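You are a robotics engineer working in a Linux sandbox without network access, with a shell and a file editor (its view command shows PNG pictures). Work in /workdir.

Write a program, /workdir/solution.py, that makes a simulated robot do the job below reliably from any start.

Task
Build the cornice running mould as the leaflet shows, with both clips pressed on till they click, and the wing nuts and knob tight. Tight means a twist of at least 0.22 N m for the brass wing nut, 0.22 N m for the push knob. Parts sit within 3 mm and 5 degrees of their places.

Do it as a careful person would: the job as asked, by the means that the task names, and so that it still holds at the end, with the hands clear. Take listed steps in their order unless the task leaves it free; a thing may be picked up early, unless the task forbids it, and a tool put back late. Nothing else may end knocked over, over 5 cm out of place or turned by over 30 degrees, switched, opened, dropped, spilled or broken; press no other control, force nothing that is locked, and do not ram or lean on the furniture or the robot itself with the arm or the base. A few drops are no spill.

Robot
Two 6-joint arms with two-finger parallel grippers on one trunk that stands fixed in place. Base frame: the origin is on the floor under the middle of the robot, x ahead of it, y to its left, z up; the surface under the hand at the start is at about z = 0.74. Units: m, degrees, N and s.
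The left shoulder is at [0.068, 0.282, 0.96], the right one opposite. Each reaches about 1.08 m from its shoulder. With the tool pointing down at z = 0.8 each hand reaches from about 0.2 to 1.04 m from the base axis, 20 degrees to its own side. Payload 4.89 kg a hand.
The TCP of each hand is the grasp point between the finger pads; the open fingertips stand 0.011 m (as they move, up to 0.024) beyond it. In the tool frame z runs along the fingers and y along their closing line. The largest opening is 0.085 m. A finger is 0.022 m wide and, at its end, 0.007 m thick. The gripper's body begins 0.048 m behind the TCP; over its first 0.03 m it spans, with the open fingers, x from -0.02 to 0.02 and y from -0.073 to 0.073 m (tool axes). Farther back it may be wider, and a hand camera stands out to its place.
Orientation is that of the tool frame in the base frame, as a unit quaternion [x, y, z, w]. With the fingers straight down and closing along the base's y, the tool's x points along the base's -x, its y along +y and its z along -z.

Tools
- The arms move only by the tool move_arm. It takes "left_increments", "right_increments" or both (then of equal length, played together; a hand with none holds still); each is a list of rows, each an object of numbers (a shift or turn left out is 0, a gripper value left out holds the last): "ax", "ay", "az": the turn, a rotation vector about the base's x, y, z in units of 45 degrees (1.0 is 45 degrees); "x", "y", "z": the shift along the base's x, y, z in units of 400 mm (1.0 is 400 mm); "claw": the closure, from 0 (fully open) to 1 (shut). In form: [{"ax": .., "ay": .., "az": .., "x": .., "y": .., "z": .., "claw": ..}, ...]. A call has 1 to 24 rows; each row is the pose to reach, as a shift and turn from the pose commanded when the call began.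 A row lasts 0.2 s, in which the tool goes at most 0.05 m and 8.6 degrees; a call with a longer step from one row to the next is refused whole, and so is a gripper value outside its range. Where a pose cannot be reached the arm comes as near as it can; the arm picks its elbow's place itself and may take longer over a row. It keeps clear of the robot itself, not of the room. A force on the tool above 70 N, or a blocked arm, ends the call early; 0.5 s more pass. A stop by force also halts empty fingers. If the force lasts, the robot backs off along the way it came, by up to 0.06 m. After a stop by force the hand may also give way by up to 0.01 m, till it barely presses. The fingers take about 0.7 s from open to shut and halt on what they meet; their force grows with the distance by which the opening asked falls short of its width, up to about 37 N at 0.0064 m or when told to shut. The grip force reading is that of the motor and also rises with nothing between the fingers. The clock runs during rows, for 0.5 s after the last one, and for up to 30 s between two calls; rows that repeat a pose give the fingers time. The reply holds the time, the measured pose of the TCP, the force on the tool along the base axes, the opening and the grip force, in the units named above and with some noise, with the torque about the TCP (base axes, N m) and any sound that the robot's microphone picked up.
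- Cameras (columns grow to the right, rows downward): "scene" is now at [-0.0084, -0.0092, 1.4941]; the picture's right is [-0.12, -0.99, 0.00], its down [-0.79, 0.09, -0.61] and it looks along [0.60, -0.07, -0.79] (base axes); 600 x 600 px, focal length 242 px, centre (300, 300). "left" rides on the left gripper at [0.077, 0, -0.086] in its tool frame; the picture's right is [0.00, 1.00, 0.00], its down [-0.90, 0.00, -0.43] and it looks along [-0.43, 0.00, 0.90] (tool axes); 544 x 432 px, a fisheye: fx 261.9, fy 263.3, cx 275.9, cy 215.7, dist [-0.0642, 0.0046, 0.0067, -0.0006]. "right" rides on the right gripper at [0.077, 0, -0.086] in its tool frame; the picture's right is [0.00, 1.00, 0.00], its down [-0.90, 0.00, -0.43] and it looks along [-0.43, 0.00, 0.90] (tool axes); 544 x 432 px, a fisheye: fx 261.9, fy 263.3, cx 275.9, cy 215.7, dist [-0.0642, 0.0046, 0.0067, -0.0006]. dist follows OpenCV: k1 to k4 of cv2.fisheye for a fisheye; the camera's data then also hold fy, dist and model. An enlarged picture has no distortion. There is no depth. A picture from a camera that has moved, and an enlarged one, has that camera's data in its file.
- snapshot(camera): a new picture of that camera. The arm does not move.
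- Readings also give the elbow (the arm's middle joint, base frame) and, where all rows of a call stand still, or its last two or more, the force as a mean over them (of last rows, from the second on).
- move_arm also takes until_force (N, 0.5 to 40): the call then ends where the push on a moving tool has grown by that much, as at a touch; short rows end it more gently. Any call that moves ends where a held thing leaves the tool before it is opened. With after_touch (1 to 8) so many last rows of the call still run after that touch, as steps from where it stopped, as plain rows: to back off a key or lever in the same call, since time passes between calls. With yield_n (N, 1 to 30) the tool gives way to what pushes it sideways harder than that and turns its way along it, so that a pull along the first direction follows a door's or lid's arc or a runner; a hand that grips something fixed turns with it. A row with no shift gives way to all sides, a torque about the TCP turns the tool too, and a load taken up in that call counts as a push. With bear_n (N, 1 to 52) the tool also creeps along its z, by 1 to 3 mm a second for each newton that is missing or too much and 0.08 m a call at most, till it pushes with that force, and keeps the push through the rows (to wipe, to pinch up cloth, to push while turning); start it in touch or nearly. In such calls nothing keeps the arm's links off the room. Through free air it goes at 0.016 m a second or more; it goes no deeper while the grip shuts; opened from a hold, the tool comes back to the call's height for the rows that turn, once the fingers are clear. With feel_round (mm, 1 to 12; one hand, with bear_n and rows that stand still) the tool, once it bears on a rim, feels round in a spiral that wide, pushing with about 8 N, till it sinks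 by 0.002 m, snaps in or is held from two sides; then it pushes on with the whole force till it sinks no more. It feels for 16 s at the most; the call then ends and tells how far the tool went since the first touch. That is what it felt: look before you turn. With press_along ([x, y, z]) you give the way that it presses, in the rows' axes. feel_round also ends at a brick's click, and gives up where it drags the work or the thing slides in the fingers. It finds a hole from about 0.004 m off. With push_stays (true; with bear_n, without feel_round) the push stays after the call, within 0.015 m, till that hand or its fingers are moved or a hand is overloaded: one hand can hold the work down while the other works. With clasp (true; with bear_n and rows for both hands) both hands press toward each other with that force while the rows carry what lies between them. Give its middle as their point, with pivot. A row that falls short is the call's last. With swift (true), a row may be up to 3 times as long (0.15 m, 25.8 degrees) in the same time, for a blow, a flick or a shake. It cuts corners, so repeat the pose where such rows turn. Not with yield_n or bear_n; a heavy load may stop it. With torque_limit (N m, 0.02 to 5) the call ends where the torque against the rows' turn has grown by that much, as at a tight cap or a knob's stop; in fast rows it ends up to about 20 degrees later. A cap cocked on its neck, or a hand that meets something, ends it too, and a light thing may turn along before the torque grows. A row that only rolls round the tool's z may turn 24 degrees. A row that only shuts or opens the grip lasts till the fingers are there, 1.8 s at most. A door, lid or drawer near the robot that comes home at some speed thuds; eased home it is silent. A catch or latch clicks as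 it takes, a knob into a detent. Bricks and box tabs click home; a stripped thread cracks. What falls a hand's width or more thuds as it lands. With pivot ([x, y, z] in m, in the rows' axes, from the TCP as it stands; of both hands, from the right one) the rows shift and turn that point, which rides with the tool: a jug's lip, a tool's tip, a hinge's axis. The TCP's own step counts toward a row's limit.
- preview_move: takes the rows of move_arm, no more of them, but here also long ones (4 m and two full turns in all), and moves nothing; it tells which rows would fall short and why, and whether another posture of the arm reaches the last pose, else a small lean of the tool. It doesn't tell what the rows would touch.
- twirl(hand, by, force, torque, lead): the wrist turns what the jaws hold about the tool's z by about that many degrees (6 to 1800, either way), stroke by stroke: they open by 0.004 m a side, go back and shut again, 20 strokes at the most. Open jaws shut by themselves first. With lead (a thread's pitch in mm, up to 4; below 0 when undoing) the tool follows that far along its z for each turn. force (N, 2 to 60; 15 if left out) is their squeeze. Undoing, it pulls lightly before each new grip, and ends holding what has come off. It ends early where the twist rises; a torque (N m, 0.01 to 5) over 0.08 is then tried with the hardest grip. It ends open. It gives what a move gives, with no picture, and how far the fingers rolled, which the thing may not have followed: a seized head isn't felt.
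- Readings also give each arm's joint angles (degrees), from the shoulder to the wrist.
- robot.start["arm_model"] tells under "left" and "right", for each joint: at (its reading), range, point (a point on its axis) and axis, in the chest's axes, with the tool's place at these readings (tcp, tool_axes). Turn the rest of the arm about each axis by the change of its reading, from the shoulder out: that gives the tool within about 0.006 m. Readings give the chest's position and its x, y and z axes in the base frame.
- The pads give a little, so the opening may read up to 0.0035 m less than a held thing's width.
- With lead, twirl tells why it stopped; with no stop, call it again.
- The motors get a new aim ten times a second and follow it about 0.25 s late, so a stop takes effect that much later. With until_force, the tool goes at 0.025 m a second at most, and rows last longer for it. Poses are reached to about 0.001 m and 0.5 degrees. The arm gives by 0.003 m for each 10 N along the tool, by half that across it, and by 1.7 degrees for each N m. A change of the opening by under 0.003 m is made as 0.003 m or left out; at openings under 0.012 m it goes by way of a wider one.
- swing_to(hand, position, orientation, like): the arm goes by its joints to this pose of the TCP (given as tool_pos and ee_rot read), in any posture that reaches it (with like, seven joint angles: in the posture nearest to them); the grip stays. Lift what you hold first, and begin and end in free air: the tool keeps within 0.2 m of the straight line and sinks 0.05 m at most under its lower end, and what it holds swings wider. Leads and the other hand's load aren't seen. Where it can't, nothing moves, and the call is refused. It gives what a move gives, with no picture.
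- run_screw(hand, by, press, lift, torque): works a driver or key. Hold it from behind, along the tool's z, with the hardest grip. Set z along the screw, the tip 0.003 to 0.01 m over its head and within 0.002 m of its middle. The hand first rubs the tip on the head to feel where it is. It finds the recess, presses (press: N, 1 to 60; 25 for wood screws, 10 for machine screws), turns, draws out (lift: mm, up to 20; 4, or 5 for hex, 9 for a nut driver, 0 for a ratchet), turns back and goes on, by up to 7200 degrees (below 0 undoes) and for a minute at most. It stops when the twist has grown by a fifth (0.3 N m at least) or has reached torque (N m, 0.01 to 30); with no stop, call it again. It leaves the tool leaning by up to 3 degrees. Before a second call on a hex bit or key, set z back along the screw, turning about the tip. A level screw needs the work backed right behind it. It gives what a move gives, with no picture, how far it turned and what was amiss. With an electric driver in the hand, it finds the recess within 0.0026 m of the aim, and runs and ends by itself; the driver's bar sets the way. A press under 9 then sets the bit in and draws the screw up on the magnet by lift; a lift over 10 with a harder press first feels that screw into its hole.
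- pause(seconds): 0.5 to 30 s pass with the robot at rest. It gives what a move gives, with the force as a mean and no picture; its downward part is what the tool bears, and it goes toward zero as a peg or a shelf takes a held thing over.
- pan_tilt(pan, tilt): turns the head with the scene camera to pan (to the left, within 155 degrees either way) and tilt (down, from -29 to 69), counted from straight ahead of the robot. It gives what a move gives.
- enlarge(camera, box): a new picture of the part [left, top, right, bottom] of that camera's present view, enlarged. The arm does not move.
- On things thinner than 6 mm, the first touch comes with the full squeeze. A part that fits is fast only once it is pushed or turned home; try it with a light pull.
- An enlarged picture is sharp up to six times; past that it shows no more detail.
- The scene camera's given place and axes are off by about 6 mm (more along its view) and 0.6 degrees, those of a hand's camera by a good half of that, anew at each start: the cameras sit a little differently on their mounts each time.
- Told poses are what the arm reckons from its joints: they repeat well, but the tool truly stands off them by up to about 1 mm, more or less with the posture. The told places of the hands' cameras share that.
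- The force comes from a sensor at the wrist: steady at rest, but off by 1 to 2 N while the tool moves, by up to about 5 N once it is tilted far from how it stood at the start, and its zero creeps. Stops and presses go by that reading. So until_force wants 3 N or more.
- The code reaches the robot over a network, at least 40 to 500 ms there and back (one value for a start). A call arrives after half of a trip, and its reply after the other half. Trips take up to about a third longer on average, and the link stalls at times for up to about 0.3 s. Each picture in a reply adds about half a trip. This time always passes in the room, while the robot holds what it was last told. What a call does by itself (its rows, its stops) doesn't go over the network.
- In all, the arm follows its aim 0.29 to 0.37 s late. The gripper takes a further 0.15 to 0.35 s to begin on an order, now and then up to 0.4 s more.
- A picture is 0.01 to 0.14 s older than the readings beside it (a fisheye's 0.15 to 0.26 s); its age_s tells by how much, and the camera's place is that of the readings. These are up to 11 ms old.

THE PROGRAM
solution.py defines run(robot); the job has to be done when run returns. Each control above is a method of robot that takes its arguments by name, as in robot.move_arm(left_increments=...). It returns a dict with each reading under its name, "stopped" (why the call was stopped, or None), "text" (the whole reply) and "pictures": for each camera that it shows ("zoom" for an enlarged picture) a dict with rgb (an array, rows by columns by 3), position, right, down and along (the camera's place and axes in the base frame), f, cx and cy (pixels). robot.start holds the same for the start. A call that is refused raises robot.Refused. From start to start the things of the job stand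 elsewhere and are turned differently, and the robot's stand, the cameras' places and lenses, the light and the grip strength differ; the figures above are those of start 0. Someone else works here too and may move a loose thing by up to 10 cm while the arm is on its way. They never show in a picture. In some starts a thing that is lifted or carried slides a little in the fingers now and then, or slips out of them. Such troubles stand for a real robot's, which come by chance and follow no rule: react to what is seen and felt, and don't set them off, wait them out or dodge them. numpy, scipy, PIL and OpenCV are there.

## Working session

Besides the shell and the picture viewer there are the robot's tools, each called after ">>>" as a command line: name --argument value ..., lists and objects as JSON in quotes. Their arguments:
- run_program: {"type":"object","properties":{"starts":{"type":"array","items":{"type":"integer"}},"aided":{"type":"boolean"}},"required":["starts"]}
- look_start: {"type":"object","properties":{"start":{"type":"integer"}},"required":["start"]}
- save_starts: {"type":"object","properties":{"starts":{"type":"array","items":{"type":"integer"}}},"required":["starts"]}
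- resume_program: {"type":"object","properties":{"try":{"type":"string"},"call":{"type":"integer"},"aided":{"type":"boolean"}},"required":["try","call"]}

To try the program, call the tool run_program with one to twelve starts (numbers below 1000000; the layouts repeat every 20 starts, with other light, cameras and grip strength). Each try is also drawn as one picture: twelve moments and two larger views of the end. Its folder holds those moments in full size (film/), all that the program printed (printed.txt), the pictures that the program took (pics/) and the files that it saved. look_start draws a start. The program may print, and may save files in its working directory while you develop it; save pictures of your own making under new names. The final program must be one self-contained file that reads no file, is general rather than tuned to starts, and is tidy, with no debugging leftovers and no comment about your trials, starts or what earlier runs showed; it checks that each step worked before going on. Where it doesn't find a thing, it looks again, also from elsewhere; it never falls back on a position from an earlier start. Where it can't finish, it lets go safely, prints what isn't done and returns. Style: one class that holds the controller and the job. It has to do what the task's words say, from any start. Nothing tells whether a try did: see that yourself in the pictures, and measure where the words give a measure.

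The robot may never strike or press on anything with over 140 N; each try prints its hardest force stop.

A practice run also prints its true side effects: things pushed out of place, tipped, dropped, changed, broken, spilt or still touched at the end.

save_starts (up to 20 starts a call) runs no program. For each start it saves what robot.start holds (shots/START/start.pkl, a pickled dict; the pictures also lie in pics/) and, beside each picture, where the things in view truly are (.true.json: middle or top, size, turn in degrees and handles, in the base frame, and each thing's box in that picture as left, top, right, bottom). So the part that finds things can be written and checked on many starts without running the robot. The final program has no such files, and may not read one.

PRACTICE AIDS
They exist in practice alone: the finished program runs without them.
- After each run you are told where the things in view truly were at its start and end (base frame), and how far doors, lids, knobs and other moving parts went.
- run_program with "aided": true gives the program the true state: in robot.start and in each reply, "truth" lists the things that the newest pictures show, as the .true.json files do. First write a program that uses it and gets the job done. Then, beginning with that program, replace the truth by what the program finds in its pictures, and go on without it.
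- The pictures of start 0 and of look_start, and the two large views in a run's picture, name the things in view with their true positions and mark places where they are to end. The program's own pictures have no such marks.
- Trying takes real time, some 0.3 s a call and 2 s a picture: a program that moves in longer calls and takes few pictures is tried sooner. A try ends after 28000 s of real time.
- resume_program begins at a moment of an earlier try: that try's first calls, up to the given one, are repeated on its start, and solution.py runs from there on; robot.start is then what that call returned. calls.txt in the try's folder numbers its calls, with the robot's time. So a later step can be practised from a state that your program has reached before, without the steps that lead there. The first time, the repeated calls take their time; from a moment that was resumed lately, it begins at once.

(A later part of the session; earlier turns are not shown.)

```bash
cd /workdir; cat src/f_motion.py src/g_looking.py
```

```text
# ---------------------------------------------------------------------------- the controller

SIDES = {"left": 1, "right": -1}
DITHER = ((0, 0), (0, 0), (1.2, 0), (-1.2, 0), (0, 1.2), (0, -1.2))
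SEATED = 1.8  # how far above its place a part may be felt and still count as home
PRESS = 22.0  # N, on a clip
TWIST = 0.33  # N m, on the wing nuts and the knob
STROKE = 155.0  # how far the wrist rolls to either side
LEAD = 2.0  # the hand's advance for a turn: the thread's pitch and a light push
NUTS = {"wing nut": 27.8, "knob": 47.0}  # the TCP's heights over their seats


class MouldBuilder:
    """Holds the robot and what is known of the bench, and does the job.

    A step that goes wrong raises RuntimeError; the hands then let go and it is tried afresh.
    """

    def __init__(self, robot):
        self.robot = robot
        self.reading = robot.start
        chest = shift(*1000 * np.array(robot.start["chest position"]))
        chest[:3, :3] = np.array(robot.start["chest axes"]).T
        self.arms = {hand: make_arm(robot.start["arm_model"][hand], chest) for hand in HANDS}
        self.aim = {hand: self.tool(hand) for hand in HANDS}
        self.hand = HANDS[0]
        self.mounts = {camera: np.eye(4) for camera in (*HANDS, "scene")}
        self.parts = [SimpleNamespace(kind=kind, form=kind.form, pose=None, seat=None, last=None,
                                      snags=[], turned=0)
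                      for kind in KINDS.values() for _ in range(kind.count)]
        self.slipper, self.stock = self.parts[:2]
        self.held = self.hold = self.width = self.sunk = self.origin = self.spin = self.site = None
        self.seat, self.rack, self.sounds, self.mould_lost = SEATS[0], [], "", False
        self.clutter = np.float32(np.clip(2 * (GRID[..., 0] - 600), 0, 280))

    # ------------------------------------------------------------------------ moving

    def call(self, control, **arguments):
        reply = getattr(self.robot, control)(**arguments)
        self.sounds += str(reply.get("heard", ""))
        if "left_tool_pos" in reply:
            self.reading = reply
            if self.held:
                self.shift_part(self.held, self.tool() @ self.hold)
        return reply

    def tool(self, hand=None):
        hand = hand or self.hand
        pose = shift(*1000 * np.array(self.reading[hand + "_tool_pos"]))
        pose[:3, :3] = Rotation.from_quat(self.reading[hand + "_ee_rot"]).as_matrix()
        return pose

    def opening(self):
        return 1000 * self.reading[self.hand + "_opening"]

    def twist(self):
        """The torque on the hand about the upright, against a clockwise turn."""
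        return self.reading[self.hand + "_moment"][2]

    def roll(self, pose):
        """How far the wrist is rolled from its middle in a pose, clockwise as seen from behind."""
        arm = self.arms[self.hand]
        angles = solve_arm(arm, pose, -10)
        return 0.0 if angles is None else angles[5] * np.sign(arm.axes[5] @ arm.tool[:3, 2])

    def rows(self, poses, opening=None):
        aim, rows, spin = self.aim[self.hand], [], np.zeros(3)
        for pose in poses:
            short = turn_between(aim, pose)
            spin = min(short, short - 360 * unit(short), key=lambda way: length(way - spin))
            values = *(pose[:3, 3] - aim[:3, 3]) / 400, *spin / 45
            rows.append(dict(zip(("x", "y", "z", "ax", "ay", "az"), map(float, values))))
            if opening is not None:
                rows[-1]["claw"] = float(np.clip(1 - opening / FULL_OPENING, 0, 1))
        return {self.hand + "_increments": rows}

    def play(self, poses, opening=None, **options):
        """Takes the working hand through some poses. Tells whether it was stopped on the way."""
        for first in range(0, len(poses), 22):
            rows = poses[first:first + 22]
            stopped = self.call("move_arm", **self.rows(rows, opening), **options)["stopped"]
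            self.track(rows[-1], bool(stopped))
            if stopped:
                return True
        return False

    def track(self, aim, cut_short):
        """Keeps count of the pose that the arm is told to hold, which its next rows start from."""
        tool = self.tool()
        if cut_short:
            aim = shift(z=tool[2, 3] - aim[2, 3]) @ aim
        miss, twist = tool[:3, 3] - aim[:3, 3], turn_between(aim, tool)
        loaded = not cut_short and length(np.array(self.reading[self.hand + "_wrist_force"])) > 6
        share = 0 if loaded else 1 if length(miss) > 3 or length(twist) > 2 else 0.3
        self.aim[self.hand] = nudge(shift(*aim[:3, 3]), share * np.append(miss, twist)) @ aim

    def move(self, goal, stride=20, opening=None):
        self.follow(between(self.aim[self.hand], goal, stride), opening)

    def follow(self, poses, opening=None):
        """Goes through free air and comes to rest."""
        stopped = self.play(poses + poses[-1:], opening)
        self.check_grip()
        if stopped or length(self.tool()[:3, 3] - poses[-1][:3, 3]) > 8:
            raise RuntimeError("the arm did not get through")

    def feel(self, goal, force=4.0, stride=2.0):
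        """Goes straight on till the hand meets something. Gives the way that was left to go."""
        self.play(between(self.aim[self.hand], goal, stride), until_force=force)
        self.check_grip()
        return length(self.tool()[:3, 3] - goal[:3, 3])

    def check_grip(self):
        if self.held and (self.opening() < 0.4 * self.width - 0.6
                          or "left the tool" in str(self.reading["stopped"])):
            part, self.held = self.held, None
            self.lose(part)
            raise RuntimeError(f"the {part.kind.name} slipped out of the fingers")

    def route(self, start, goal):
        """Poses close together from one to another, as the joints would turn evenly."""
        arm = self.arms[self.hand]
        first, last = solve_arm(arm, start, -4), solve_arm(arm, goal, -4)
        if first is None or last is None:
            return [start] + between(start, goal, 10, 3)
        count = int(max(abs(last - first).max() / 2.5, length(goal[:3, 3] - start[:3, 3]) / 10))
        return [start] + [forward(arm, angles)[0]
                          for angles in np.linspace(first, last, count + 2)[1:-1]] + [goal]

    def travel(self, goal, opening=None):
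        """Goes up, across no higher than needed, and straight down to a pose."""
        points = np.vstack([hand_points(round(width or self.opening())) for width in (0, opening)])
        if self.held:
            points = np.vstack([points, apply(self.hold, self.held.form.edges[:, 0])])
        heights = cv2.dilate(self.heights(self.held), disc(12))
        route = self.route(self.aim[self.hand], goal)
        levels = [pose[2, 3] + max(0, 20 - headroom(heights, apply(pose, points))) for pose in route]
        levels = ndimage.maximum_filter1d(levels, 5)
        levels = np.minimum(np.maximum.accumulate(levels), np.maximum.accumulate(levels[::-1])[::-1])
        raised = [shift(z=level - pose[2, 3]) @ pose for level, pose in zip(levels, route)]
        stride = 30 if self.held else 45
        across = thinned(raised, stride) + between(raised[-1], goal, 25)
        if opening is None:
            return self.follow(between(route[0], raised[0], 20) + across)
        if raised[0][2, 3] > route[0][2, 3] + 8:
            self.play(between(route[0], raised[0], 30))
        self.follow(across + [goal] * (5 - len(across)), opening)

    def use(self, hand):
        """Works on with the given hand, with the other one out of its way."""
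        self.hand = HANDS[hand == HANDS[0]]
        parking = shift(640, 450 * SIDES[self.hand], 1150) @ DOWN
        if length(self.tool()[:3, 3] - parking[:3, 3]) > 20:
            self.travel(parking)
        self.hand = hand

    def stand_back(self):
        """Lifts both hands out of the head camera's view of the bench."""
        for self.hand in self.hand, HANDS[self.hand == HANDS[0]]:
            self.travel(shift(560, 170 * SIDES[self.hand], 1130) @ DOWN)

    # ------------------------------------------------------------------------ looking

    def things(self, *without):
        """The (shape, pose) of all that is known to stand on the bench."""
        return self.rack + [(part.form, part.pose) for part in self.parts if part.pose is not None
                            and not any(part is other for other in without)]

    def heights(self, *without):
        return np.maximum(self.clutter, relief(self.things(*without)))

    def loose_parts(self):
        return [part for part in self.parts[1:] if not part.seat and part is not self.held]

    def fitted_parts(self):
        return [part for part in self.parts if part.seat]

    def view_of(self, picture, camera):
        view = moved_view(make_view(picture, camera), self.mounts[camera])
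        if camera == self.hand:
            view.covers = [(hand_cover(round(self.opening())), self.tool())]
        return view

    def look(self, camera=None):
        camera = camera or self.hand
        return self.view_of(self.call("snapshot", camera=camera)["pictures"][camera], camera)

    def zoom(self, view, point, width):
        """An enlarged view of what lies around a point."""
        whole = np.array(view.rgb.shape[1::-1])
        size = width * view.focal[0] / ((point - view.pose[:3, 3]) @ view.pose[:3, 2])
        size = int(np.clip(size, 90, 400))
        left, top = np.clip(project(view, point) - size / 2, 0, whole - size).astype(int).tolist()
        reply = self.call("enlarge", camera=view.camera, box=[left, top, left + size, top + size])
        return self.view_of(reply["pictures"]["zoom"], view.camera)

    def look_at(self, part):
        """The hand camera's whole view, and an enlarged one of a part."""
        view = self.look()
        return [view, self.zoom(view, apply(part.pose, part.form.middle), 2 * part.form.radius + 50)]

    def overview(self):
        self.stand_back()
        view = self.look("scene")
        return [self.zoom(view, np.array([400, y, BENCH]), 560) for y in (300, 0, -300)] + [view]

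    def look_down(self, x, y, roll=0):
        """A hand's view of a place on the bench."""
        self.use(HANDS[int(y < 0)] if abs(y) > 100 else self.hand)
        base = self.arms[self.hand].points[0, :2]
        way = np.clip((x, y), (220, -420), (570, 420)) - base
        above = on_bench(*base + unit(way) * max(length(way), 320), heading(way) + roll)
        self.travel(self.clear_of_things(shift(z=170 if roll else 210) @ above @ DOWN,
                                         FULL_OPENING), FULL_OPENING)
        return self.look()

    def sweep(self):
        """Views of the whole bench from close by, one after the other."""
        for side in -1, 1:
            for x, y in (360, 330), (330, 110), (520, 110), (540, 360):
                yield [self.look_down(x, y * side)]

    def outlooks(self, part):
        """Groups of views: of where a part was last, of the whole bench, and from close by."""
        if part.last is not None:
            yield [self.look_down(*part.last[:2] + (30, 0))]
        yield self.overview()[:3]
        yield from self.sweep()

    def lose(self, part):
        part.last, part.pose, part.seat = apply(part.pose, part.form.middle), None, None

    def sightings(self, view, kind, fallen):
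        """Where a kind of part shows: upright or, once fallen, any way up and on the mould too."""
        if kind.name == "zinc profile":
            return self.zinc_sightings(view)
        colours = colour_map(view, kind.colour) * (1 - silhouette(view, view.covers, 1))
        if kind.name == "slipper":
            return [(score, green_end_ahead(view, pose))
                    for score, pose in sightings(view, kind, kind.rests, colours, ())]
        others = self.things(self.slipper)[len(self.rack):]
        slipper = self.things(*self.parts[1:])[len(self.rack):]
        colours *= 1 - silhouette(view, [thing for thing in others if thing[0] is kind.form], 1)
        apart = colours * (1 - silhouette(view, others, 1))
        rests = kind.rests if fallen or "pillar" in kind.name else kind.rests[:1]
        found = sightings(view, kind, rests, apart * (1 - silhouette(view, slipper, 1)),
                          others + slipper)
        board = silhouette(view, slipper) > silhouette(view, others + view.covers)
        if fallen and board.any():
            apart *= standing_out(view, board) * silhouette(view, slipper, 12)
            found += sightings(view, kind, [shift(z=20) @ rest for rest in rests], apart, others)
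        if fallen and kind.name == self.seat.name:
            for rise in 0, 8, self.seat.rise:
                poses = [self.seat_pose(self.seat) @ shift(z=rise) @ spin
                         for spin in self.seat.spins]
                found.append(rated(view, kind.form, poses, 4, colours, others + slipper))
        return found

    def zinc_sightings(self, view):
        """The zinc has the bench's colour: it is sought by its edges alone, along the rack."""
        slots = [at for form, at in self.things() if form is RACK or form is self.stock.form][:1]
        form, found = SHAPES["zinc profile"], []
        for slot, aside in itertools.product(slots, (-120, -90, -60, -30, 30, 60, 90, 120)):
            pose = best_match(view, form, [slot @ shift(aside)], 16)
            result = fit([view], form, pose, FLAT_PLAY, self.things(), 2, mount_play=MOUNT_PLAY)
            found.append((result.support * min(1, result.count / 100), result.pose))
        return found

    def likely_places(self, views, kind, fallen=True):
        """The (score, middle, pose) of the sightings in some views, the best first."""
        places = []
        for score, pose in (found for view in views for found in self.sightings(view, kind, fallen)):
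            middle = apply(pose, kind.form.middle)
            on_clutter = self.site is not None and self.clutter[cells(middle)] > 60
            places.append((score * (0.7 if on_clutter else 1), middle, pose))
        return sorted(places, key=lambda place: -place[0])

    def recognise(self, views, parts):
        """Gives a pose to those of some parts that show clearly. Tells whether all have one."""
        for kind in KINDS.values():
            missing = [part for part in parts if part.kind is kind and part.pose is None]
            for score, middle, pose in self.likely_places(views * bool(missing), kind, False):
                if missing and score > 0.55 and all(gap_to(form, at, [middle])[0] > 8
                                                    for form, at in self.things()
                                                    if form is kind.form):
                    missing.pop().pose = pose
        return all(part.pose is not None for part in parts)

    def examine(self, part, middle, pose):
        """Looks at a likely place of a part from two sides, and keeps the pose that fits best."""
        views = []
        for roll in -45, 45:
            view = self.look_down(*middle[:2], roll)
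            views += [view, self.zoom(view, middle, 2 * part.form.radius + 70)]
        guesses = [guess for _, near, guess in self.likely_places(views[::2], part.kind)
                   if length(near - middle) < 35][:6]
        best = max((measured(views, part.kind, guess, self.things()) for guess in [pose] + guesses),
                   key=evidence)
        if best.support > 0.52 and best.weakest > 0.3:
            part.pose = best.pose

    def search(self, part):
        """Looks for a lost part from ever more sides, and at last examines unlikely places too."""
        places, tried = [], []
        for views in itertools.chain(self.outlooks(part), [[]]):
            places += self.likely_places(views, part.kind)
            least, most = (0.45, 4) if views else (0.25, 8)
            for score, middle, pose in sorted(places, key=lambda place: -place[0]):
                if part is self.slipper:
                    part.pose = pose if score > least + 0.13 else None
                elif score > least and len(tried) < most and all(
                        length(middle - other) > 25 for other in tried):
                    tried.append(middle)
                    self.examine(part, middle, pose)
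                if part.pose is not None:
                    return
        raise RuntimeError(f"the {part.kind.name} is nowhere to be seen")

    def find(self, *parts):
        for part in parts:
            if part.pose is None:
                self.search(part)

    def confirm(self, part, views, reach, least=0.55):
        """Corrects a part's pose by some views, if it shows in them about where it should be."""
        result = fit(views, part.form, part.pose, FLAT_PLAY, self.things(part), reach,
                     mount_play=RANGE_PLAY)
        if result.support > least:
            self.shift_part(part, result.pose)
        return result.support > least

    def shift_part(self, part, pose):
        """Notes a part's new pose; what is fitted to it goes along."""
        change = pose @ inverse(part.pose)
        for other in self.fitted_parts():
            if part is self.slipper or other.seat.base == part.kind.name:
                other.pose = change @ other.pose
        part.pose = pose

    def calibrate(self, hand):
        """Finds how a hand's camera sits on its mount, by rolling the wrist over the slipper."""
        for _ in range(4):
            self.use(hand)
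            x, y = np.clip(self.slipper.pose[:2, 3], (330, -180), (520, 180))
            outward = heading((x, y) - self.arms[hand].points[0, :2]) + 15 * SIDES[hand]
            views, pose, mount = [], self.slipper.pose, np.eye(4)
            for roll in -120, -40, 40, 120:
                self.travel(shift(z=155) @ on_bench(x, y, outward - roll * SIDES[hand]) @ DOWN)
                views.append(self.look())
            for reach in 30, 6, 2:
                result = fit([moved_view(view, mount) for view in views], self.slipper.form, pose,
                             (20, 20, 0, 0, 0, 4), reach=reach, mount_play=(4, 4, 6, 0.5, 0.5, 0.5))
                pose, mount = result.pose, mount @ result.mount
            if result.weakest > 0.5:
                self.slipper.pose, self.mounts[hand] = pose, self.mounts[hand] @ mount
                return
            self.lose(self.slipper)
            self.find(self.slipper)
        raise RuntimeError("the hand cameras could not be checked against the slipper")

    def survey(self):
        """Checks the cameras, finds all parts and maps what else stands on the bench."""
        self.call("pan_tilt", pan=0, tilt=60)
        views = self.overview()
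        self.recognise(views[:3], self.parts)
        self.clutter = clutter_map(views, self.things())
        self.find(self.slipper)
        for hand in HANDS:
            self.calibrate(hand)
        views = self.overview()
        mount = fit(views[:3], self.slipper.form, self.slipper.pose, (0,) * 6,
                    reach=30, mount_play=(7, 7, 10, 0.7, 0.7, 0.7)).mount
        self.mounts["scene"] = self.mounts["scene"] @ mount
        views = [moved_view(view, mount) for view in views]
        for part in self.loose_parts():
            part.pose = None
        for outlook in itertools.chain([views[:3]], self.sweep()):
            if self.recognise(outlook, self.parts):
                break
        self.find(*self.parts)
        slots = [part.pose for part in self.parts if part.kind.name in PLATES]
        self.rack = [(RACK, shift(*slot[:3, 3] - slots[0][:3, 3]) @ slots[0]) for slot in slots]
        past_the_parts = GRID[..., 1] > max(pose[1, 3] for _, pose in self.things())
        self.clutter = np.maximum(clutter_map(views, self.things()), past_the_parts)
```

```bash
cd /workdir; cat src/h_handling.py
```

```text
    # ------------------------------------------------------------------------ choosing a grip

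    def reaches(self, hand, pose, heights):
        """Whether an arm can take a pose with its wrist clear of the bench's things."""
        arm, wrist = self.arms[hand], apply(pose, -WRIST * Z)
        ways = {side: length((wrist - self.arms[side].points[0])[:2]) for side in HANDS}
        if not 300 < ways.pop(hand) < 880 or min(ways.values()) < 325 or wrist[1] * SIDES[hand] < -240:
            return False
        angles = solve_arm(arm, pose, 7)
        return angles is not None and headroom(heights, forward(arm, angles)[1][3:5]) > 100

    def easiest(self, hand, ends, heights):
        """Of some ends of a carry, the cheapest one that an arm can reach."""
        base = self.arms[hand].points[0]
        costs = [end.cost + (wrap(heading(-end.tool[:3, 0]) - heading(end.tool[:3, 3] - base))
                             / 130) ** 2 + length(end.tool[:3, 3] - base) / 600 for end in ends]
        for i in np.argsort(costs):
            if costs[i] < 50 and self.reaches(hand, ends[i].tool, heights):
                return costs[i], ends[i]
        return np.inf, None

    def plan(self, part, goals, slant=50):
        """Chooses the hand and grip that take a part to one of some (cost, pose) goals."""
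        ignored = [other for other in self.fitted_parts()
                   if part is self.slipper or other.kind.name == "zinc profile"]
        known = relief(self.things(part, *ignored))
        maps = np.array([cv2.erode(known, disc(2))] + [
            cv2.dilate(heights, disc(margin))
            for heights, margin in itertools.product((known, self.clutter), (2, 10))])
        broad = cv2.dilate(np.maximum(known, self.clutter), disc(60))
        starts = [(0, part.pose @ twin) for twin in part.kind.twins]
        options = []
        for cost, grip, width in grips_of(part.kind):
            picks = [start for start in starts if lean(start[1] @ grip @ DOWN) < 50
                     and not any(same_grip(start[1] @ grip, snag) for snag in part.snags)]
            places = [goal for goal in goals if lean(goal[1] @ grip @ DOWN) < slant]
            if picks and places:
                ends = [[grip_at(*end, grip, width, maps) for end in side]
                        for side in (picks, places)]
                for hand in HANDS:
                    (first, pick), (last, place) = (self.easiest(hand, side, broad) for side in ends)
                    options.append(SimpleNamespace(
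                        cost=cost + first + last + 0.3 * (hand != self.hand), hand=hand,
                        grip=grip, width=width, pick=pick, place=place))
        for option in sorted(options, key=lambda option: option.cost)[:8]:
            if option.cost < np.inf:
                self.use(option.hand)
                if self.passable(option.pick.tool) and self.passable(option.place.tool):
                    return option
        return None

    def passable(self, goal):
        route = self.route(self.aim[self.hand], shift(z=110) @ goal)
        poses = route[::-1 - len(route) // 8][::-1] + [goal]
        return "short" not in self.call("preview_move", **self.rows(poses))["text"]

    def spots(self, part, rest):
        """The (cost, pose) of some roomy places on the bench to put a part down."""
        heights = np.maximum(self.heights(part), relief([(ZONE, self.site)]))
        places = GRID[33:215:7, ::7].reshape(-1, 3)
        reach = np.min([length((places - arm.points[0])[:, :2]) for arm in self.arms.values()], 0)
        places = places[(reach > 335) & (abs(places[:, 1]) < 430)]
        room, hemmed_in, goals = room_in(heights), room_in(heights > 45)[cells(places)] < 70, []
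        for yaw in range(0, 360, 30):
            free = room[cells(places[:, None] + footprint(part.form, turn(Z, yaw) @ rest))].min(1)
            costs = (60 / np.clip(free - 6, 1, 30) + length(places - part.pose[:3, 3]) / 200
                     + hemmed_in * (2 if part.form.radius < 25 else 0.5))
            goals += [(costs[i], on_bench(*places[i, :2], yaw) @ rest)
                      for i in np.argsort(costs)[:9:4] if free[i] > 8]
        return goals

    # ------------------------------------------------------------------------ taking and putting

    def fetch(self, part, goals, slant=50):
        """Takes a part so that it can go to one of the goals, by way of the bench if need be.

        goals gives the (cost, pose) goals as things then stand. Returns the goal chosen.
        """
        for _ in range(8):
            self.find(part)
            for other in self.burdens(part):
                self.set_aside(other)
            option = self.plan(part, goals(), slant)
            if option is None:
                self.set_aside(part)
            elif self.take(part, option):
                return option.place
        raise RuntimeError(f"the {part.kind.name} could not be picked up")

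    def neighbours(self, part, gap):
        return [other for other in self.loose_parts() if other is not part
                and other.pose is not None and other.kind.name not in PLATES
                and gap_to(part.form, part.pose, apply(other.pose, other.form.edges[:, 0])).min() < gap]

    def burdens(self, part):
        """The loose parts that may be leaning or standing on a part."""
        top = apply(part.pose, part.form.solids[0])[:, 2].max()
        return [other for other in self.neighbours(part, 4) if other.form.radius < part.form.radius
                and apply(other.pose, other.form.corners)[:, 2].max() > top]

    def set_aside(self, part, crowded_out=False):
        """Puts a part on a free spot, as nearly upright as one grip allows."""
        for _ in range(6 * (part.kind.name not in PLATES)):
            self.find(part)
            for other in self.burdens(part):
                self.set_aside(other)
            options = (self.plan(part, self.spots(part, rest)) for rest in part.kind.rests
                       if lean(rest) < lean(part.pose) + 20)
            option = next(filter(None, options), None)
            if option is None:
                crowd = self.neighbours(part, 12) or self.neighbours(part, 40)
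                if crowded_out or not crowd:
                    break
                self.set_aside(crowd[0], crowded_out=True)
            elif self.take(part, option):
                return self.put_down(option.place)
        part.snags = []
        self.lose(part)
        raise RuntimeError(f"the {part.kind.name} could not be moved")

    def take(self, part, option):
        """Looks at a part from two sides and grips it, unless it no longer lies as planned."""
        part.pose, pick = option.pick.pose, option.pick.tool
        roll = -35 * np.sign(solve_arm(self.arms[self.hand], pick)[5])
        views = []
        for pose in pick @ shift(z=-110) @ turn(Z, -roll), pick @ shift(z=-55):
            self.travel(self.clear_of_things(pose, option.pick.opening), option.pick.opening)
            views += self.look_at(part)
        result = measured(views, part.kind, part.pose, self.things(part))
        if result.support < 0.5 or result.weakest < 0.38:
            part.snags.append(pick)
            self.lose(part)
            return False
        self.shift_part(part, result.pose)
        for other in self.neighbours(part, 80):
            self.confirm(other, views[::2], 6, 0.6)
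        way, spin = difference(pick, part.pose @ option.grip)
        if way > 5 or spin > 8:
            return False
        pick = part.pose @ option.grip
        lowest = apply(pick, hand_points(round(option.width)))[:, 2].min()
        goal = shift(z=max(0, BENCH + 1.5 - lowest)) @ pick
        above = shift(z=self.tool()[2, 3] - goal[2, 3]) @ goal
        if lean(goal @ DOWN) > 5:
            self.travel(self.clear_of_things(above, option.pick.opening))
        else:
            self.move(above)
        if self.feel(goal, 5, 4) > 2.5:
            part.snags.append(pick)
            raise RuntimeError(f"the fingers met something on the way to the {part.kind.name}")
        self.play([self.aim[self.hand]], 0)
        if not -4 < self.opening() - option.width < 2:
            raise RuntimeError(f"the fingers did not close on the {part.kind.name}")
        offset = (inverse(self.tool()) @ pick)[:3, 3] * (1, 0, 1)
        self.held, self.hold = part, shift(*offset) @ inverse(option.grip)
        self.width, self.origin, part.snags = option.width, option.pick, []
        self.origin.pose, self.sunk = part.pose, 0.0
        self.feel(shift(z=14) @ self.aim[self.hand], 20, 5)
        return True

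    def clear_of_things(self, pose, opening):
        """A pose of the empty hand, raised as far as it takes to be clear of everything."""
        heights = cv2.dilate(self.heights(), disc(8))
        return shift(z=max(0, 8 - headroom(heights, apply(pose, hand_points(round(opening)))))) @ pose

    def watch_hold(self, views):
        """Finds how the held part sits between the pads, where it may have slid down or swung."""
        part, others, frame = self.held, self.things(self.held), self.tool() @ shift(z=15)
        spin = 4 if part.kind.name == "wing nut" else 0.5
        result = fit(views, part.form, part.pose, (1, 0.3, 0.1, 0.1, 0.2, spin), others, 1.5, frame)
        slid = max((fit(views, part.form, shift(z=-drop) @ part.pose, (1, 0.3, 3, 0.1, 2, spin),
                        others, 2, frame) for drop in range(-4, 25, 4)),
                   key=lambda result: result.support)
        slid = fit(views, part.form, slid.pose, (1, 0.3, 2, 0.1, 2, spin), others, 1, frame)
        was, now = (pose @ inverse(part.pose) @ frame for pose in (result.pose, slid.pose))
        way, swing = difference(was, now)
        sunk = self.sunk + was[2, 3] - now[2, 3]
        if slid.support > result.support + 0.06 and sunk > -1 and (way > 1.5 or swing > 2.2):
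            result, self.sunk = slid, sunk
        if result.support > 0.4:
            self.hold = inverse(self.tool()) @ result.pose
            self.shift_part(part, result.pose)

    def put_down(self, end):
        """Lowers the held part till the bench bears it, and lets go."""
        clear = 75 if self.held.kind.name in PLATES else 25
        self.travel(shift(z=clear) @ end.pose @ inverse(self.hold))
        self.watch_hold([self.look()])
        goal = end.pose @ inverse(self.hold)
        self.move(shift(z=clear) @ goal)
        if self.feel(shift(z=6) @ goal, 4, 4) < 2:
            self.feel(shift(z=-8) @ goal, 4, 1.3)
        part = self.held
        self.release(end.opening)
        self.shift_part(part, end.pose)

    def release(self, opening):
        self.held = None
        self.play([self.aim[self.hand]], opening)

    def let_go(self):
        """Puts back what is held, opens the fingers and lifts the hand clear."""
        try:
            if self.held:
                self.put_down(self.origin)
        except (RuntimeError, self.robot.Refused):
            if self.held:
                self.play(between(self.aim[self.hand], shift(z=-250) @ self.aim[self.hand], 4),
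                          until_force=4)
        self.release(min(self.opening() + 10, FULL_OPENING))
        self.play(between(self.aim[self.hand], shift(z=70) @ self.aim[self.hand], 15))

    # ------------------------------------------------------------------------ setting out

    def choose_site(self):
        """The slipper's pose with room for the whole mould that takes the fewest moves."""
        sites = np.array([self.slipper.pose] + [on_bench(*site) for site in itertools.product(
            range(250, 480, 15), range(-180, 240, 15), range(-180, 1, 15))])

        def spread(points):
            return np.einsum("sij,pj->spi", sites[:, :3, :3], points) + sites[:, None, :3, 3]

        outline = spread(np.vstack([footprint(self.slipper.form), footprint(self.stock.form),
                                    [(0, 52, 0), (0, -52, 0), (25, 190, 0)]]))
        room = room_in(np.maximum(self.clutter, relief(self.rack)))[cells(outline)].min(1)
        room = np.minimum(room, outline[..., 0].min(1) - BENCH_FRONT)
        costs = 20 / np.clip(room - 4, 0.1, 25) + 1.3 * (np.arange(len(sites)) > 0)
        studs = spread([(-STUD_X, 0, 0), (STUD_X, 0, 0), (0, 170, 0)])
        for arm in self.arms.values():
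            ways = (studs - arm.points[0])[..., :2]
            costs += 0.1 * np.maximum(abs(length(ways) - 580).max(1) - 240, 0)
            costs += 20 * ((unit(ways[:, 2]) * sites[:, :2, 1]).sum(1) < -0.8)
        costs += 0.1 * np.maximum(abs(studs[..., 1]).max(1) - 225, 0)
        for part in self.loose_parts():
            costs += in_the_way(part, sites) * (1.5 if part.kind.name == "brace" else 1)
        return sites[(costs - 0.3 * sites[:, 0, 1]).argmin()]

    def clear_site(self, wanted=None):
        """Moves the loose parts out of the mould's way, but for the kind that is wanted next."""
        self.find(*self.loose_parts())
        for part in sorted(self.loose_parts(), key=lambda part: -part.form.corners[:, 2].max()):
            if part.kind.name != wanted and in_the_way(part, self.site[None])[0]:
                self.set_aside(part)

    def set_out(self):
        """Makes room for the mould and lays the slipper there."""
        self.find(*self.parts)
        self.site = self.choose_site()
        self.clear_site()
        if max(difference(self.slipper.pose, self.site)) > 5:
            self.put_down(self.fetch(self.slipper, lambda: [(0, self.site)]))
```

```bash
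cd /workdir; cat src/i_job.py
```

```text
    # ------------------------------------------------------------------------ fitting parts

    def seat_pose(self, seat):
        """Where a part belongs as the mould stands now. A brace spans two studs."""
        pose = (self.slipper if seat.base == "slipper" else self.stock).pose @ seat.place
        if seat.name != "brace":
            return pose
        span = (apply(self.stock.pose, STUD_Y * Y) - pose[:3, 3]) * (1, 1, 0)
        return shift(*pose[:3, 3] + span / 2) @ turn(Z, heading(span))

    def over(self, seat, rise=0.0, across=0.0, along=0.0):
        """The tool's pose with the held part at an offset from its seat, in the mould's axes."""
        offset = self.slipper.pose[:3, :3] @ (across, along, rise)
        return shift(*offset) @ self.seat_pose(seat) @ self.spin @ inverse(self.hold)

    def watch_mould(self, views):
        """Corrects the poses of the slipper and the stock. Tells which of them showed."""
        return {"slipper": self.confirm(self.slipper, views, 5, 0.45),
                "stock": self.stock.seat and self.confirm(self.stock, views, 4, 0.4)}

    def line_up(self, seat, *offset):
        """Brings the held part to an offset from its seat, by what the hand's camera shows."""
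        for _ in range(4):
            goal = self.over(seat, *offset)
            if self.feel(goal, 5, 4) > 3:
                raise RuntimeError(f"the {seat.title} met something on its way")
            views = self.look_at(self.held)
            if not self.watch_mould(views)[seat.base]:
                self.mould_lost = True
                raise RuntimeError("the mould is not where it was")
            self.watch_hold(views)
            if max(difference(goal, self.over(seat, *offset))) < 2:
                return self.move(self.over(seat, *offset))
        raise RuntimeError(f"the {seat.title} could not be lined up")

    def enter(self, seat, depth):
        """Feeds the held part in by a depth, trying close around where it does not go at once."""
        self.travel(self.over(seat, seat.rise + 25))
        self.line_up(seat, seat.rise + 25)
        for aside in DITHER:
            self.line_up(seat, seat.rise + 4, *aside)
            if self.feel(self.over(seat, seat.rise - depth, *aside), 6, 1.5) < 2:
                return aside
            self.move(self.over(seat, seat.rise + 4, *aside))
        raise RuntimeError(f"the {seat.title} did not go on")

    def push_home(self, seat, across=0.0, along=0.0):
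        """Slides the held part down till it bears on its seat, wiggling it where it catches."""
        for radius in 1.2, 1.8, 2.4, 2.4, 0:
            if self.rise_over(seat) > 10:
                self.feel(self.over(seat, 5, across, along), 6, 4)
            self.feel(self.over(seat, -5, across, along), 8, 1.3)
            if self.rise_over(seat) > SEATED:
                self.watch_hold(self.look_at(self.held))
            rise = self.rise_over(seat)
            if rise < SEATED:
                return
            pressed = shift(z=-2) @ self.aim[self.hand]
            self.follow([shift(*radius * turn(Z, angle)[:3, 0]) @ pressed
                         for angle in range(0, 720, 45)] + [shift(z=2) @ pressed])
        raise RuntimeError(f"the {seat.title} did not go home")

    def rise_over(self, seat):
        """How far the held part's middle stands above its place."""
        middle = self.held.form.middle
        return apply(self.held.pose, middle)[2] - apply(self.seat_pose(seat), middle)[2]

    def slip_on(self, seat):
        self.push_home(seat, *self.enter(seat, 16))

    def slot_stock(self, seat):
        self.travel(self.over(seat, 60, 5))
        self.line_up(seat, 60, 5)
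        self.straddle(seat, 2, 5)
        self.move(self.over(seat, 5, 0.2))
        self.push_home(seat, 0.2)

    def straddle(self, seat, across, rise):
        """Lowers a plate's notch over the slipper, down to a rise."""
        for along in 0, 0, 1.5, -1.5, 3, -3:
            self.line_up(seat, seat.rise + 5, across, along)
            if self.feel(self.over(seat, rise, across, along), 6, 1.5) < 2:
                return
            self.move(self.over(seat, seat.rise + 5, across, along))
        raise RuntimeError(f"the {seat.title} did not go over the slipper")

    def slot_zinc(self, seat):
        """No finger fits beside the stock, so the zinc slides the last bit by its own weight."""
        self.travel(self.over(seat, 100, 4))
        self.line_up(seat, 100, 4)
        self.line_up(seat, 28, 4)
        self.move(self.over(seat, 26, 1.2))
        self.feel(self.over(seat, 0, 1.2), 4, 1.3)
        self.move(shift(z=1) @ self.aim[self.hand])

    def slot_packing(self, seat):
        """The packing sweeps the zinc and the stock against the far cheek on its way in."""
        self.travel(self.over(seat, 92, 18))
        self.line_up(seat, 92, 18)
        self.line_up(seat, 45, 18)
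        for across in -0.3, -1.2, -2.2, -3.5:
            self.move(self.over(seat, 44, across), stride=2)
            if self.feel(self.over(seat, 30, across), 7, 1.5) < 2:
                self.line_up(seat, 18)
                self.feel(self.over(seat, -3), 7, 1.3)
                return self.move(shift(z=1) @ self.aim[self.hand])
        raise RuntimeError("the packing piece did not go between the zinc and the cheek block")

    def press_clip(self, seat):
        """The clip goes on canted, so that its lower leg draws the zinc against the stock."""
        def canted(rise, across, angle=15):
            leg = self.seat_pose(seat) @ shift(8 + across, 0, rise)
            return leg @ turn(Y, angle) @ inverse(leg) @ self.over(seat, rise, across)

        self.travel(self.over(seat, seat.rise + 25))
        self.line_up(seat, seat.rise + 25)
        self.sounds = ""
        for across in -1.5, -0.7, -2.3:
            self.line_up(seat, seat.rise + 5)
            self.move(canted(seat.rise + 3, 5))
            rise = seat.rise - 5.8 + self.feel(canted(seat.rise - 7, 5), 3, 1)
            self.move(canted(rise, 5))
            self.move(canted(rise, across), 1.5)
            self.follow([canted(rise, across, angle) for angle in range(12, -1, -3)])
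            if self.feel(self.over(seat, rise - 6, across / 3), 8, 1) < 2:
                self.feel(self.over(seat, -12), PRESS, 1.3)
                return self.square_stock()
            self.move(self.over(seat, seat.rise + 5, across))
        raise RuntimeError(f"the {seat.title} did not go on")

    def square_stock(self):
        """Eases off a clip that is on, and by it swings the stock square to the slipper."""
        square = self.seat_pose(self.stock.seat)
        self.move(shift(z=self.tool()[2, 3] - self.aim[self.hand][2, 3]) @ self.aim[self.hand])
        self.move(square @ inverse(self.stock.pose) @ self.aim[self.hand], 1)
        self.shift_part(self.stock, square)

    def start_nut(self, seat):
        """Lets a nut or the knob down over the plain end of its stud, as far as the thread."""
        self.feel(self.over(seat, 0, *self.enter(seat, 5)), 4, 1.3)

    def place(self, seat):
        """Fetches a part and leaves it on its seat, with the fingers still round it."""
        self.clear_site(seat.name)
        part = min((part for part in self.loose_parts() if part.kind.name == seat.name),
                   key=lambda part: difference(part.pose, self.slipper.pose)[0])
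        goal = shift(z=22 * (seat.name in PLATES[1:])) @ self.seat_pose(seat)
        end = self.fetch(part, lambda: [(0, goal @ spin) for spin in seat.spins], slant=3)
        self.spin = inverse(goal) @ end.pose
        {"stock": self.slot_stock, "zinc profile": self.slot_zinc, "clip": self.press_clip,
         "packing piece": self.slot_packing, "wing nut": self.start_nut,
         "knob": self.start_nut}.get(seat.name, self.slip_on)(seat)
        self.release(self.width + 5 if seat.name in PLATES[1:] else end.opening)
        if seat.name not in NUTS:
            part.pose = self.seat_pose(seat) @ self.spin
        part.seat, part.turned = seat, 0
        return part

    # ------------------------------------------------------------------------ making fast

    def tamp(self, part, force):
        """Presses on a part with the shut fingertips. Gives how far it stands above its place."""
        top = apply(self.seat_pose(part.seat), Z * part.form.corners[:, 2].max())
        touch = self.aim[self.hand].copy()
        touch[:3, 3] = top + Z * fingertip(0)
        self.travel(shift(z=35) @ touch)
        self.play([self.aim[self.hand]], 0)
        proud = self.feel(shift(z=15) @ touch, 5, 4) + 15
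        if proud < 17:
            proud = self.feel(shift(z=-15) @ touch, force, 1.5) - 15
        self.move(shift(z=35) @ touch)
        self.release(50)
        return proud

    def settle_plate(self, part):
        proud = self.tamp(part, 6)
        if abs(proud) > SEATED:
            part.seat, part.pose = None, shift(z=proud) @ part.pose
            raise RuntimeError(f"the {part.kind.name} did not slide home")

    def snap_clip(self, part):
        """A clip that has not clicked between the fingers is pressed on its back."""
        if "snap" not in self.sounds:
            proud = self.tamp(part, 1.5 * PRESS)
            if "snap" not in self.sounds and abs(proud) > SEATED:
                part.seat, part.pose = None, shift(z=proud) @ part.pose
                raise RuntimeError("the clip did not click")

    def regrip(self, part):
        """Takes a fresh grip on a nut, with the wrist rolled back. Gives the idle torque reading."""
        grip = part.pose @ turn(part.kind.grips[0][1]) @ DOWN
        height = self.seat_pose(part.seat)[2, 3] + NUTS[part.kind.name]
        middle = (shift(*part.pose[:2, 3], height)
                  @ turn(Z, heading(-grip[:3, 0]) + self.roll(grip)) @ DOWN)
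        start = (self.roll(grip) + STROKE) % part.kind.repeat - STROKE
        if self.opening() < 52:
            self.release(56)
        if self.tool()[2, 3] > height + 15:
            self.travel(middle @ turn(Z, start), 56)
        roll = self.roll(self.aim[self.hand])
        self.follow([middle @ turn(Z, angle) for angle in (roll, *steps(roll, start, 22))])
        idle = self.twist()
        self.play([self.aim[self.hand]], 0)
        if self.opening() < 12:
            self.lose(part)
            raise RuntimeError(f"the {part.kind.name} came off its stud")
        return idle

    def wind(self, part, angles, **options):
        """Turns a gripped nut on through some angles. Tells whether the hand was stopped."""
        aim, start = self.aim[self.hand], self.roll(self.tool())
        stopped = self.play([aim @ turn(Z, angle) @ shift(z=LEAD * angle / 360) for angle in angles],
                            **options)
        angle = self.roll(self.tool()) - start
        part.pose, part.turned = part.pose @ turn(Z, -angle), part.turned + angle
        return stopped

    def tighten(self, part):
        """Runs a nut down by long strokes, then by small steps till it holds the full twist."""
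        snug = False
        for _ in range(28):
            idle = self.regrip(part)
            room = STROKE - self.roll(self.tool())
            if not snug:
                snug = self.wind(part, steps(0, room, 12), torque_limit=0.12)
                continue
            for angle in np.arange(0, room, 3):
                self.wind(part, [3, 3])
                if self.twist() - idle > TWIST:
                    self.release(56)
                    if part.turned < 1100:
                        raise RuntimeError(f"the {part.seat.title} jammed on its thread")
                    part.pose[2, 3] = self.seat_pose(part.seat)[2, 3]
                    return
                snug = angle < 45 or self.twist() - idle > 0.09
                if not snug:
                    break
        raise RuntimeError(f"the {part.seat.title} did not come tight")

    def inspect(self, part):
        """Lifts the hand off a fitted part and looks whether that has stayed in its place."""
        for roll in 0, -60 * np.sign(self.roll(self.tool())):
            self.move(shift(z=50) @ self.aim[self.hand] @ turn(Z, roll))
            views = [self.look()]
            self.watch_mould(views)
            if self.confirm(part, views, 2, 0.4):
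                return
        pose, part.pose = part.pose, None
        if self.recognise(self.overview()[:3], [part], 0.62, fallen=True):
            part.seat = None
            raise RuntimeError(f"the {part.kind.name} has not stayed in its place")
        part.pose = pose

    # ------------------------------------------------------------------------ the job

    def find_mould(self):
        """Looks for the slipper afresh; what is fitted to it has gone along."""
        was, self.slipper.pose = self.slipper.pose, None
        try:
            self.find(self.slipper)
        finally:
            pose, self.slipper.pose = self.slipper.pose, was
        self.shift_part(self.slipper, pose)
        self.mould_lost = False

    def fit_part(self, seat):
        self.seat = seat
        if self.mould_lost:
            self.find_mould()
        if not self.stock.seat and max(difference(self.slipper.pose, self.site)) > 12:
            self.set_out()
        part = next((part for part in self.parts if part.seat is seat), None) or self.place(seat)
        if seat.name in PLATES[1:]:
            self.settle_plate(part)
        elif seat.name == "clip":
            self.snap_clip(part)
        elif seat.name in NUTS:
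            self.tighten(part)
        self.inspect(part)

    def attempt(self, step, *arguments):
        """Tries a step a few times. Tells whether it was done."""
        for _ in range(8):
            try:
                step(*arguments)
                return True
            except (RuntimeError, self.robot.Refused) as trouble:
                print(f"Setback: {trouble}.")
                self.let_go()
        return False

    def build(self):
        pending = list(SEATS)
        if self.attempt(self.survey) and self.attempt(self.set_out):
            while pending and self.attempt(self.fit_part, pending[0]):
                pending.pop(0)
        self.attempt(self.stand_back)
        if pending:
            print("Not done:", ", ".join(seat.title for seat in pending))
        else:
            print("The mould is built.")


def run(robot):
    MouldBuilder(robot).build()
```

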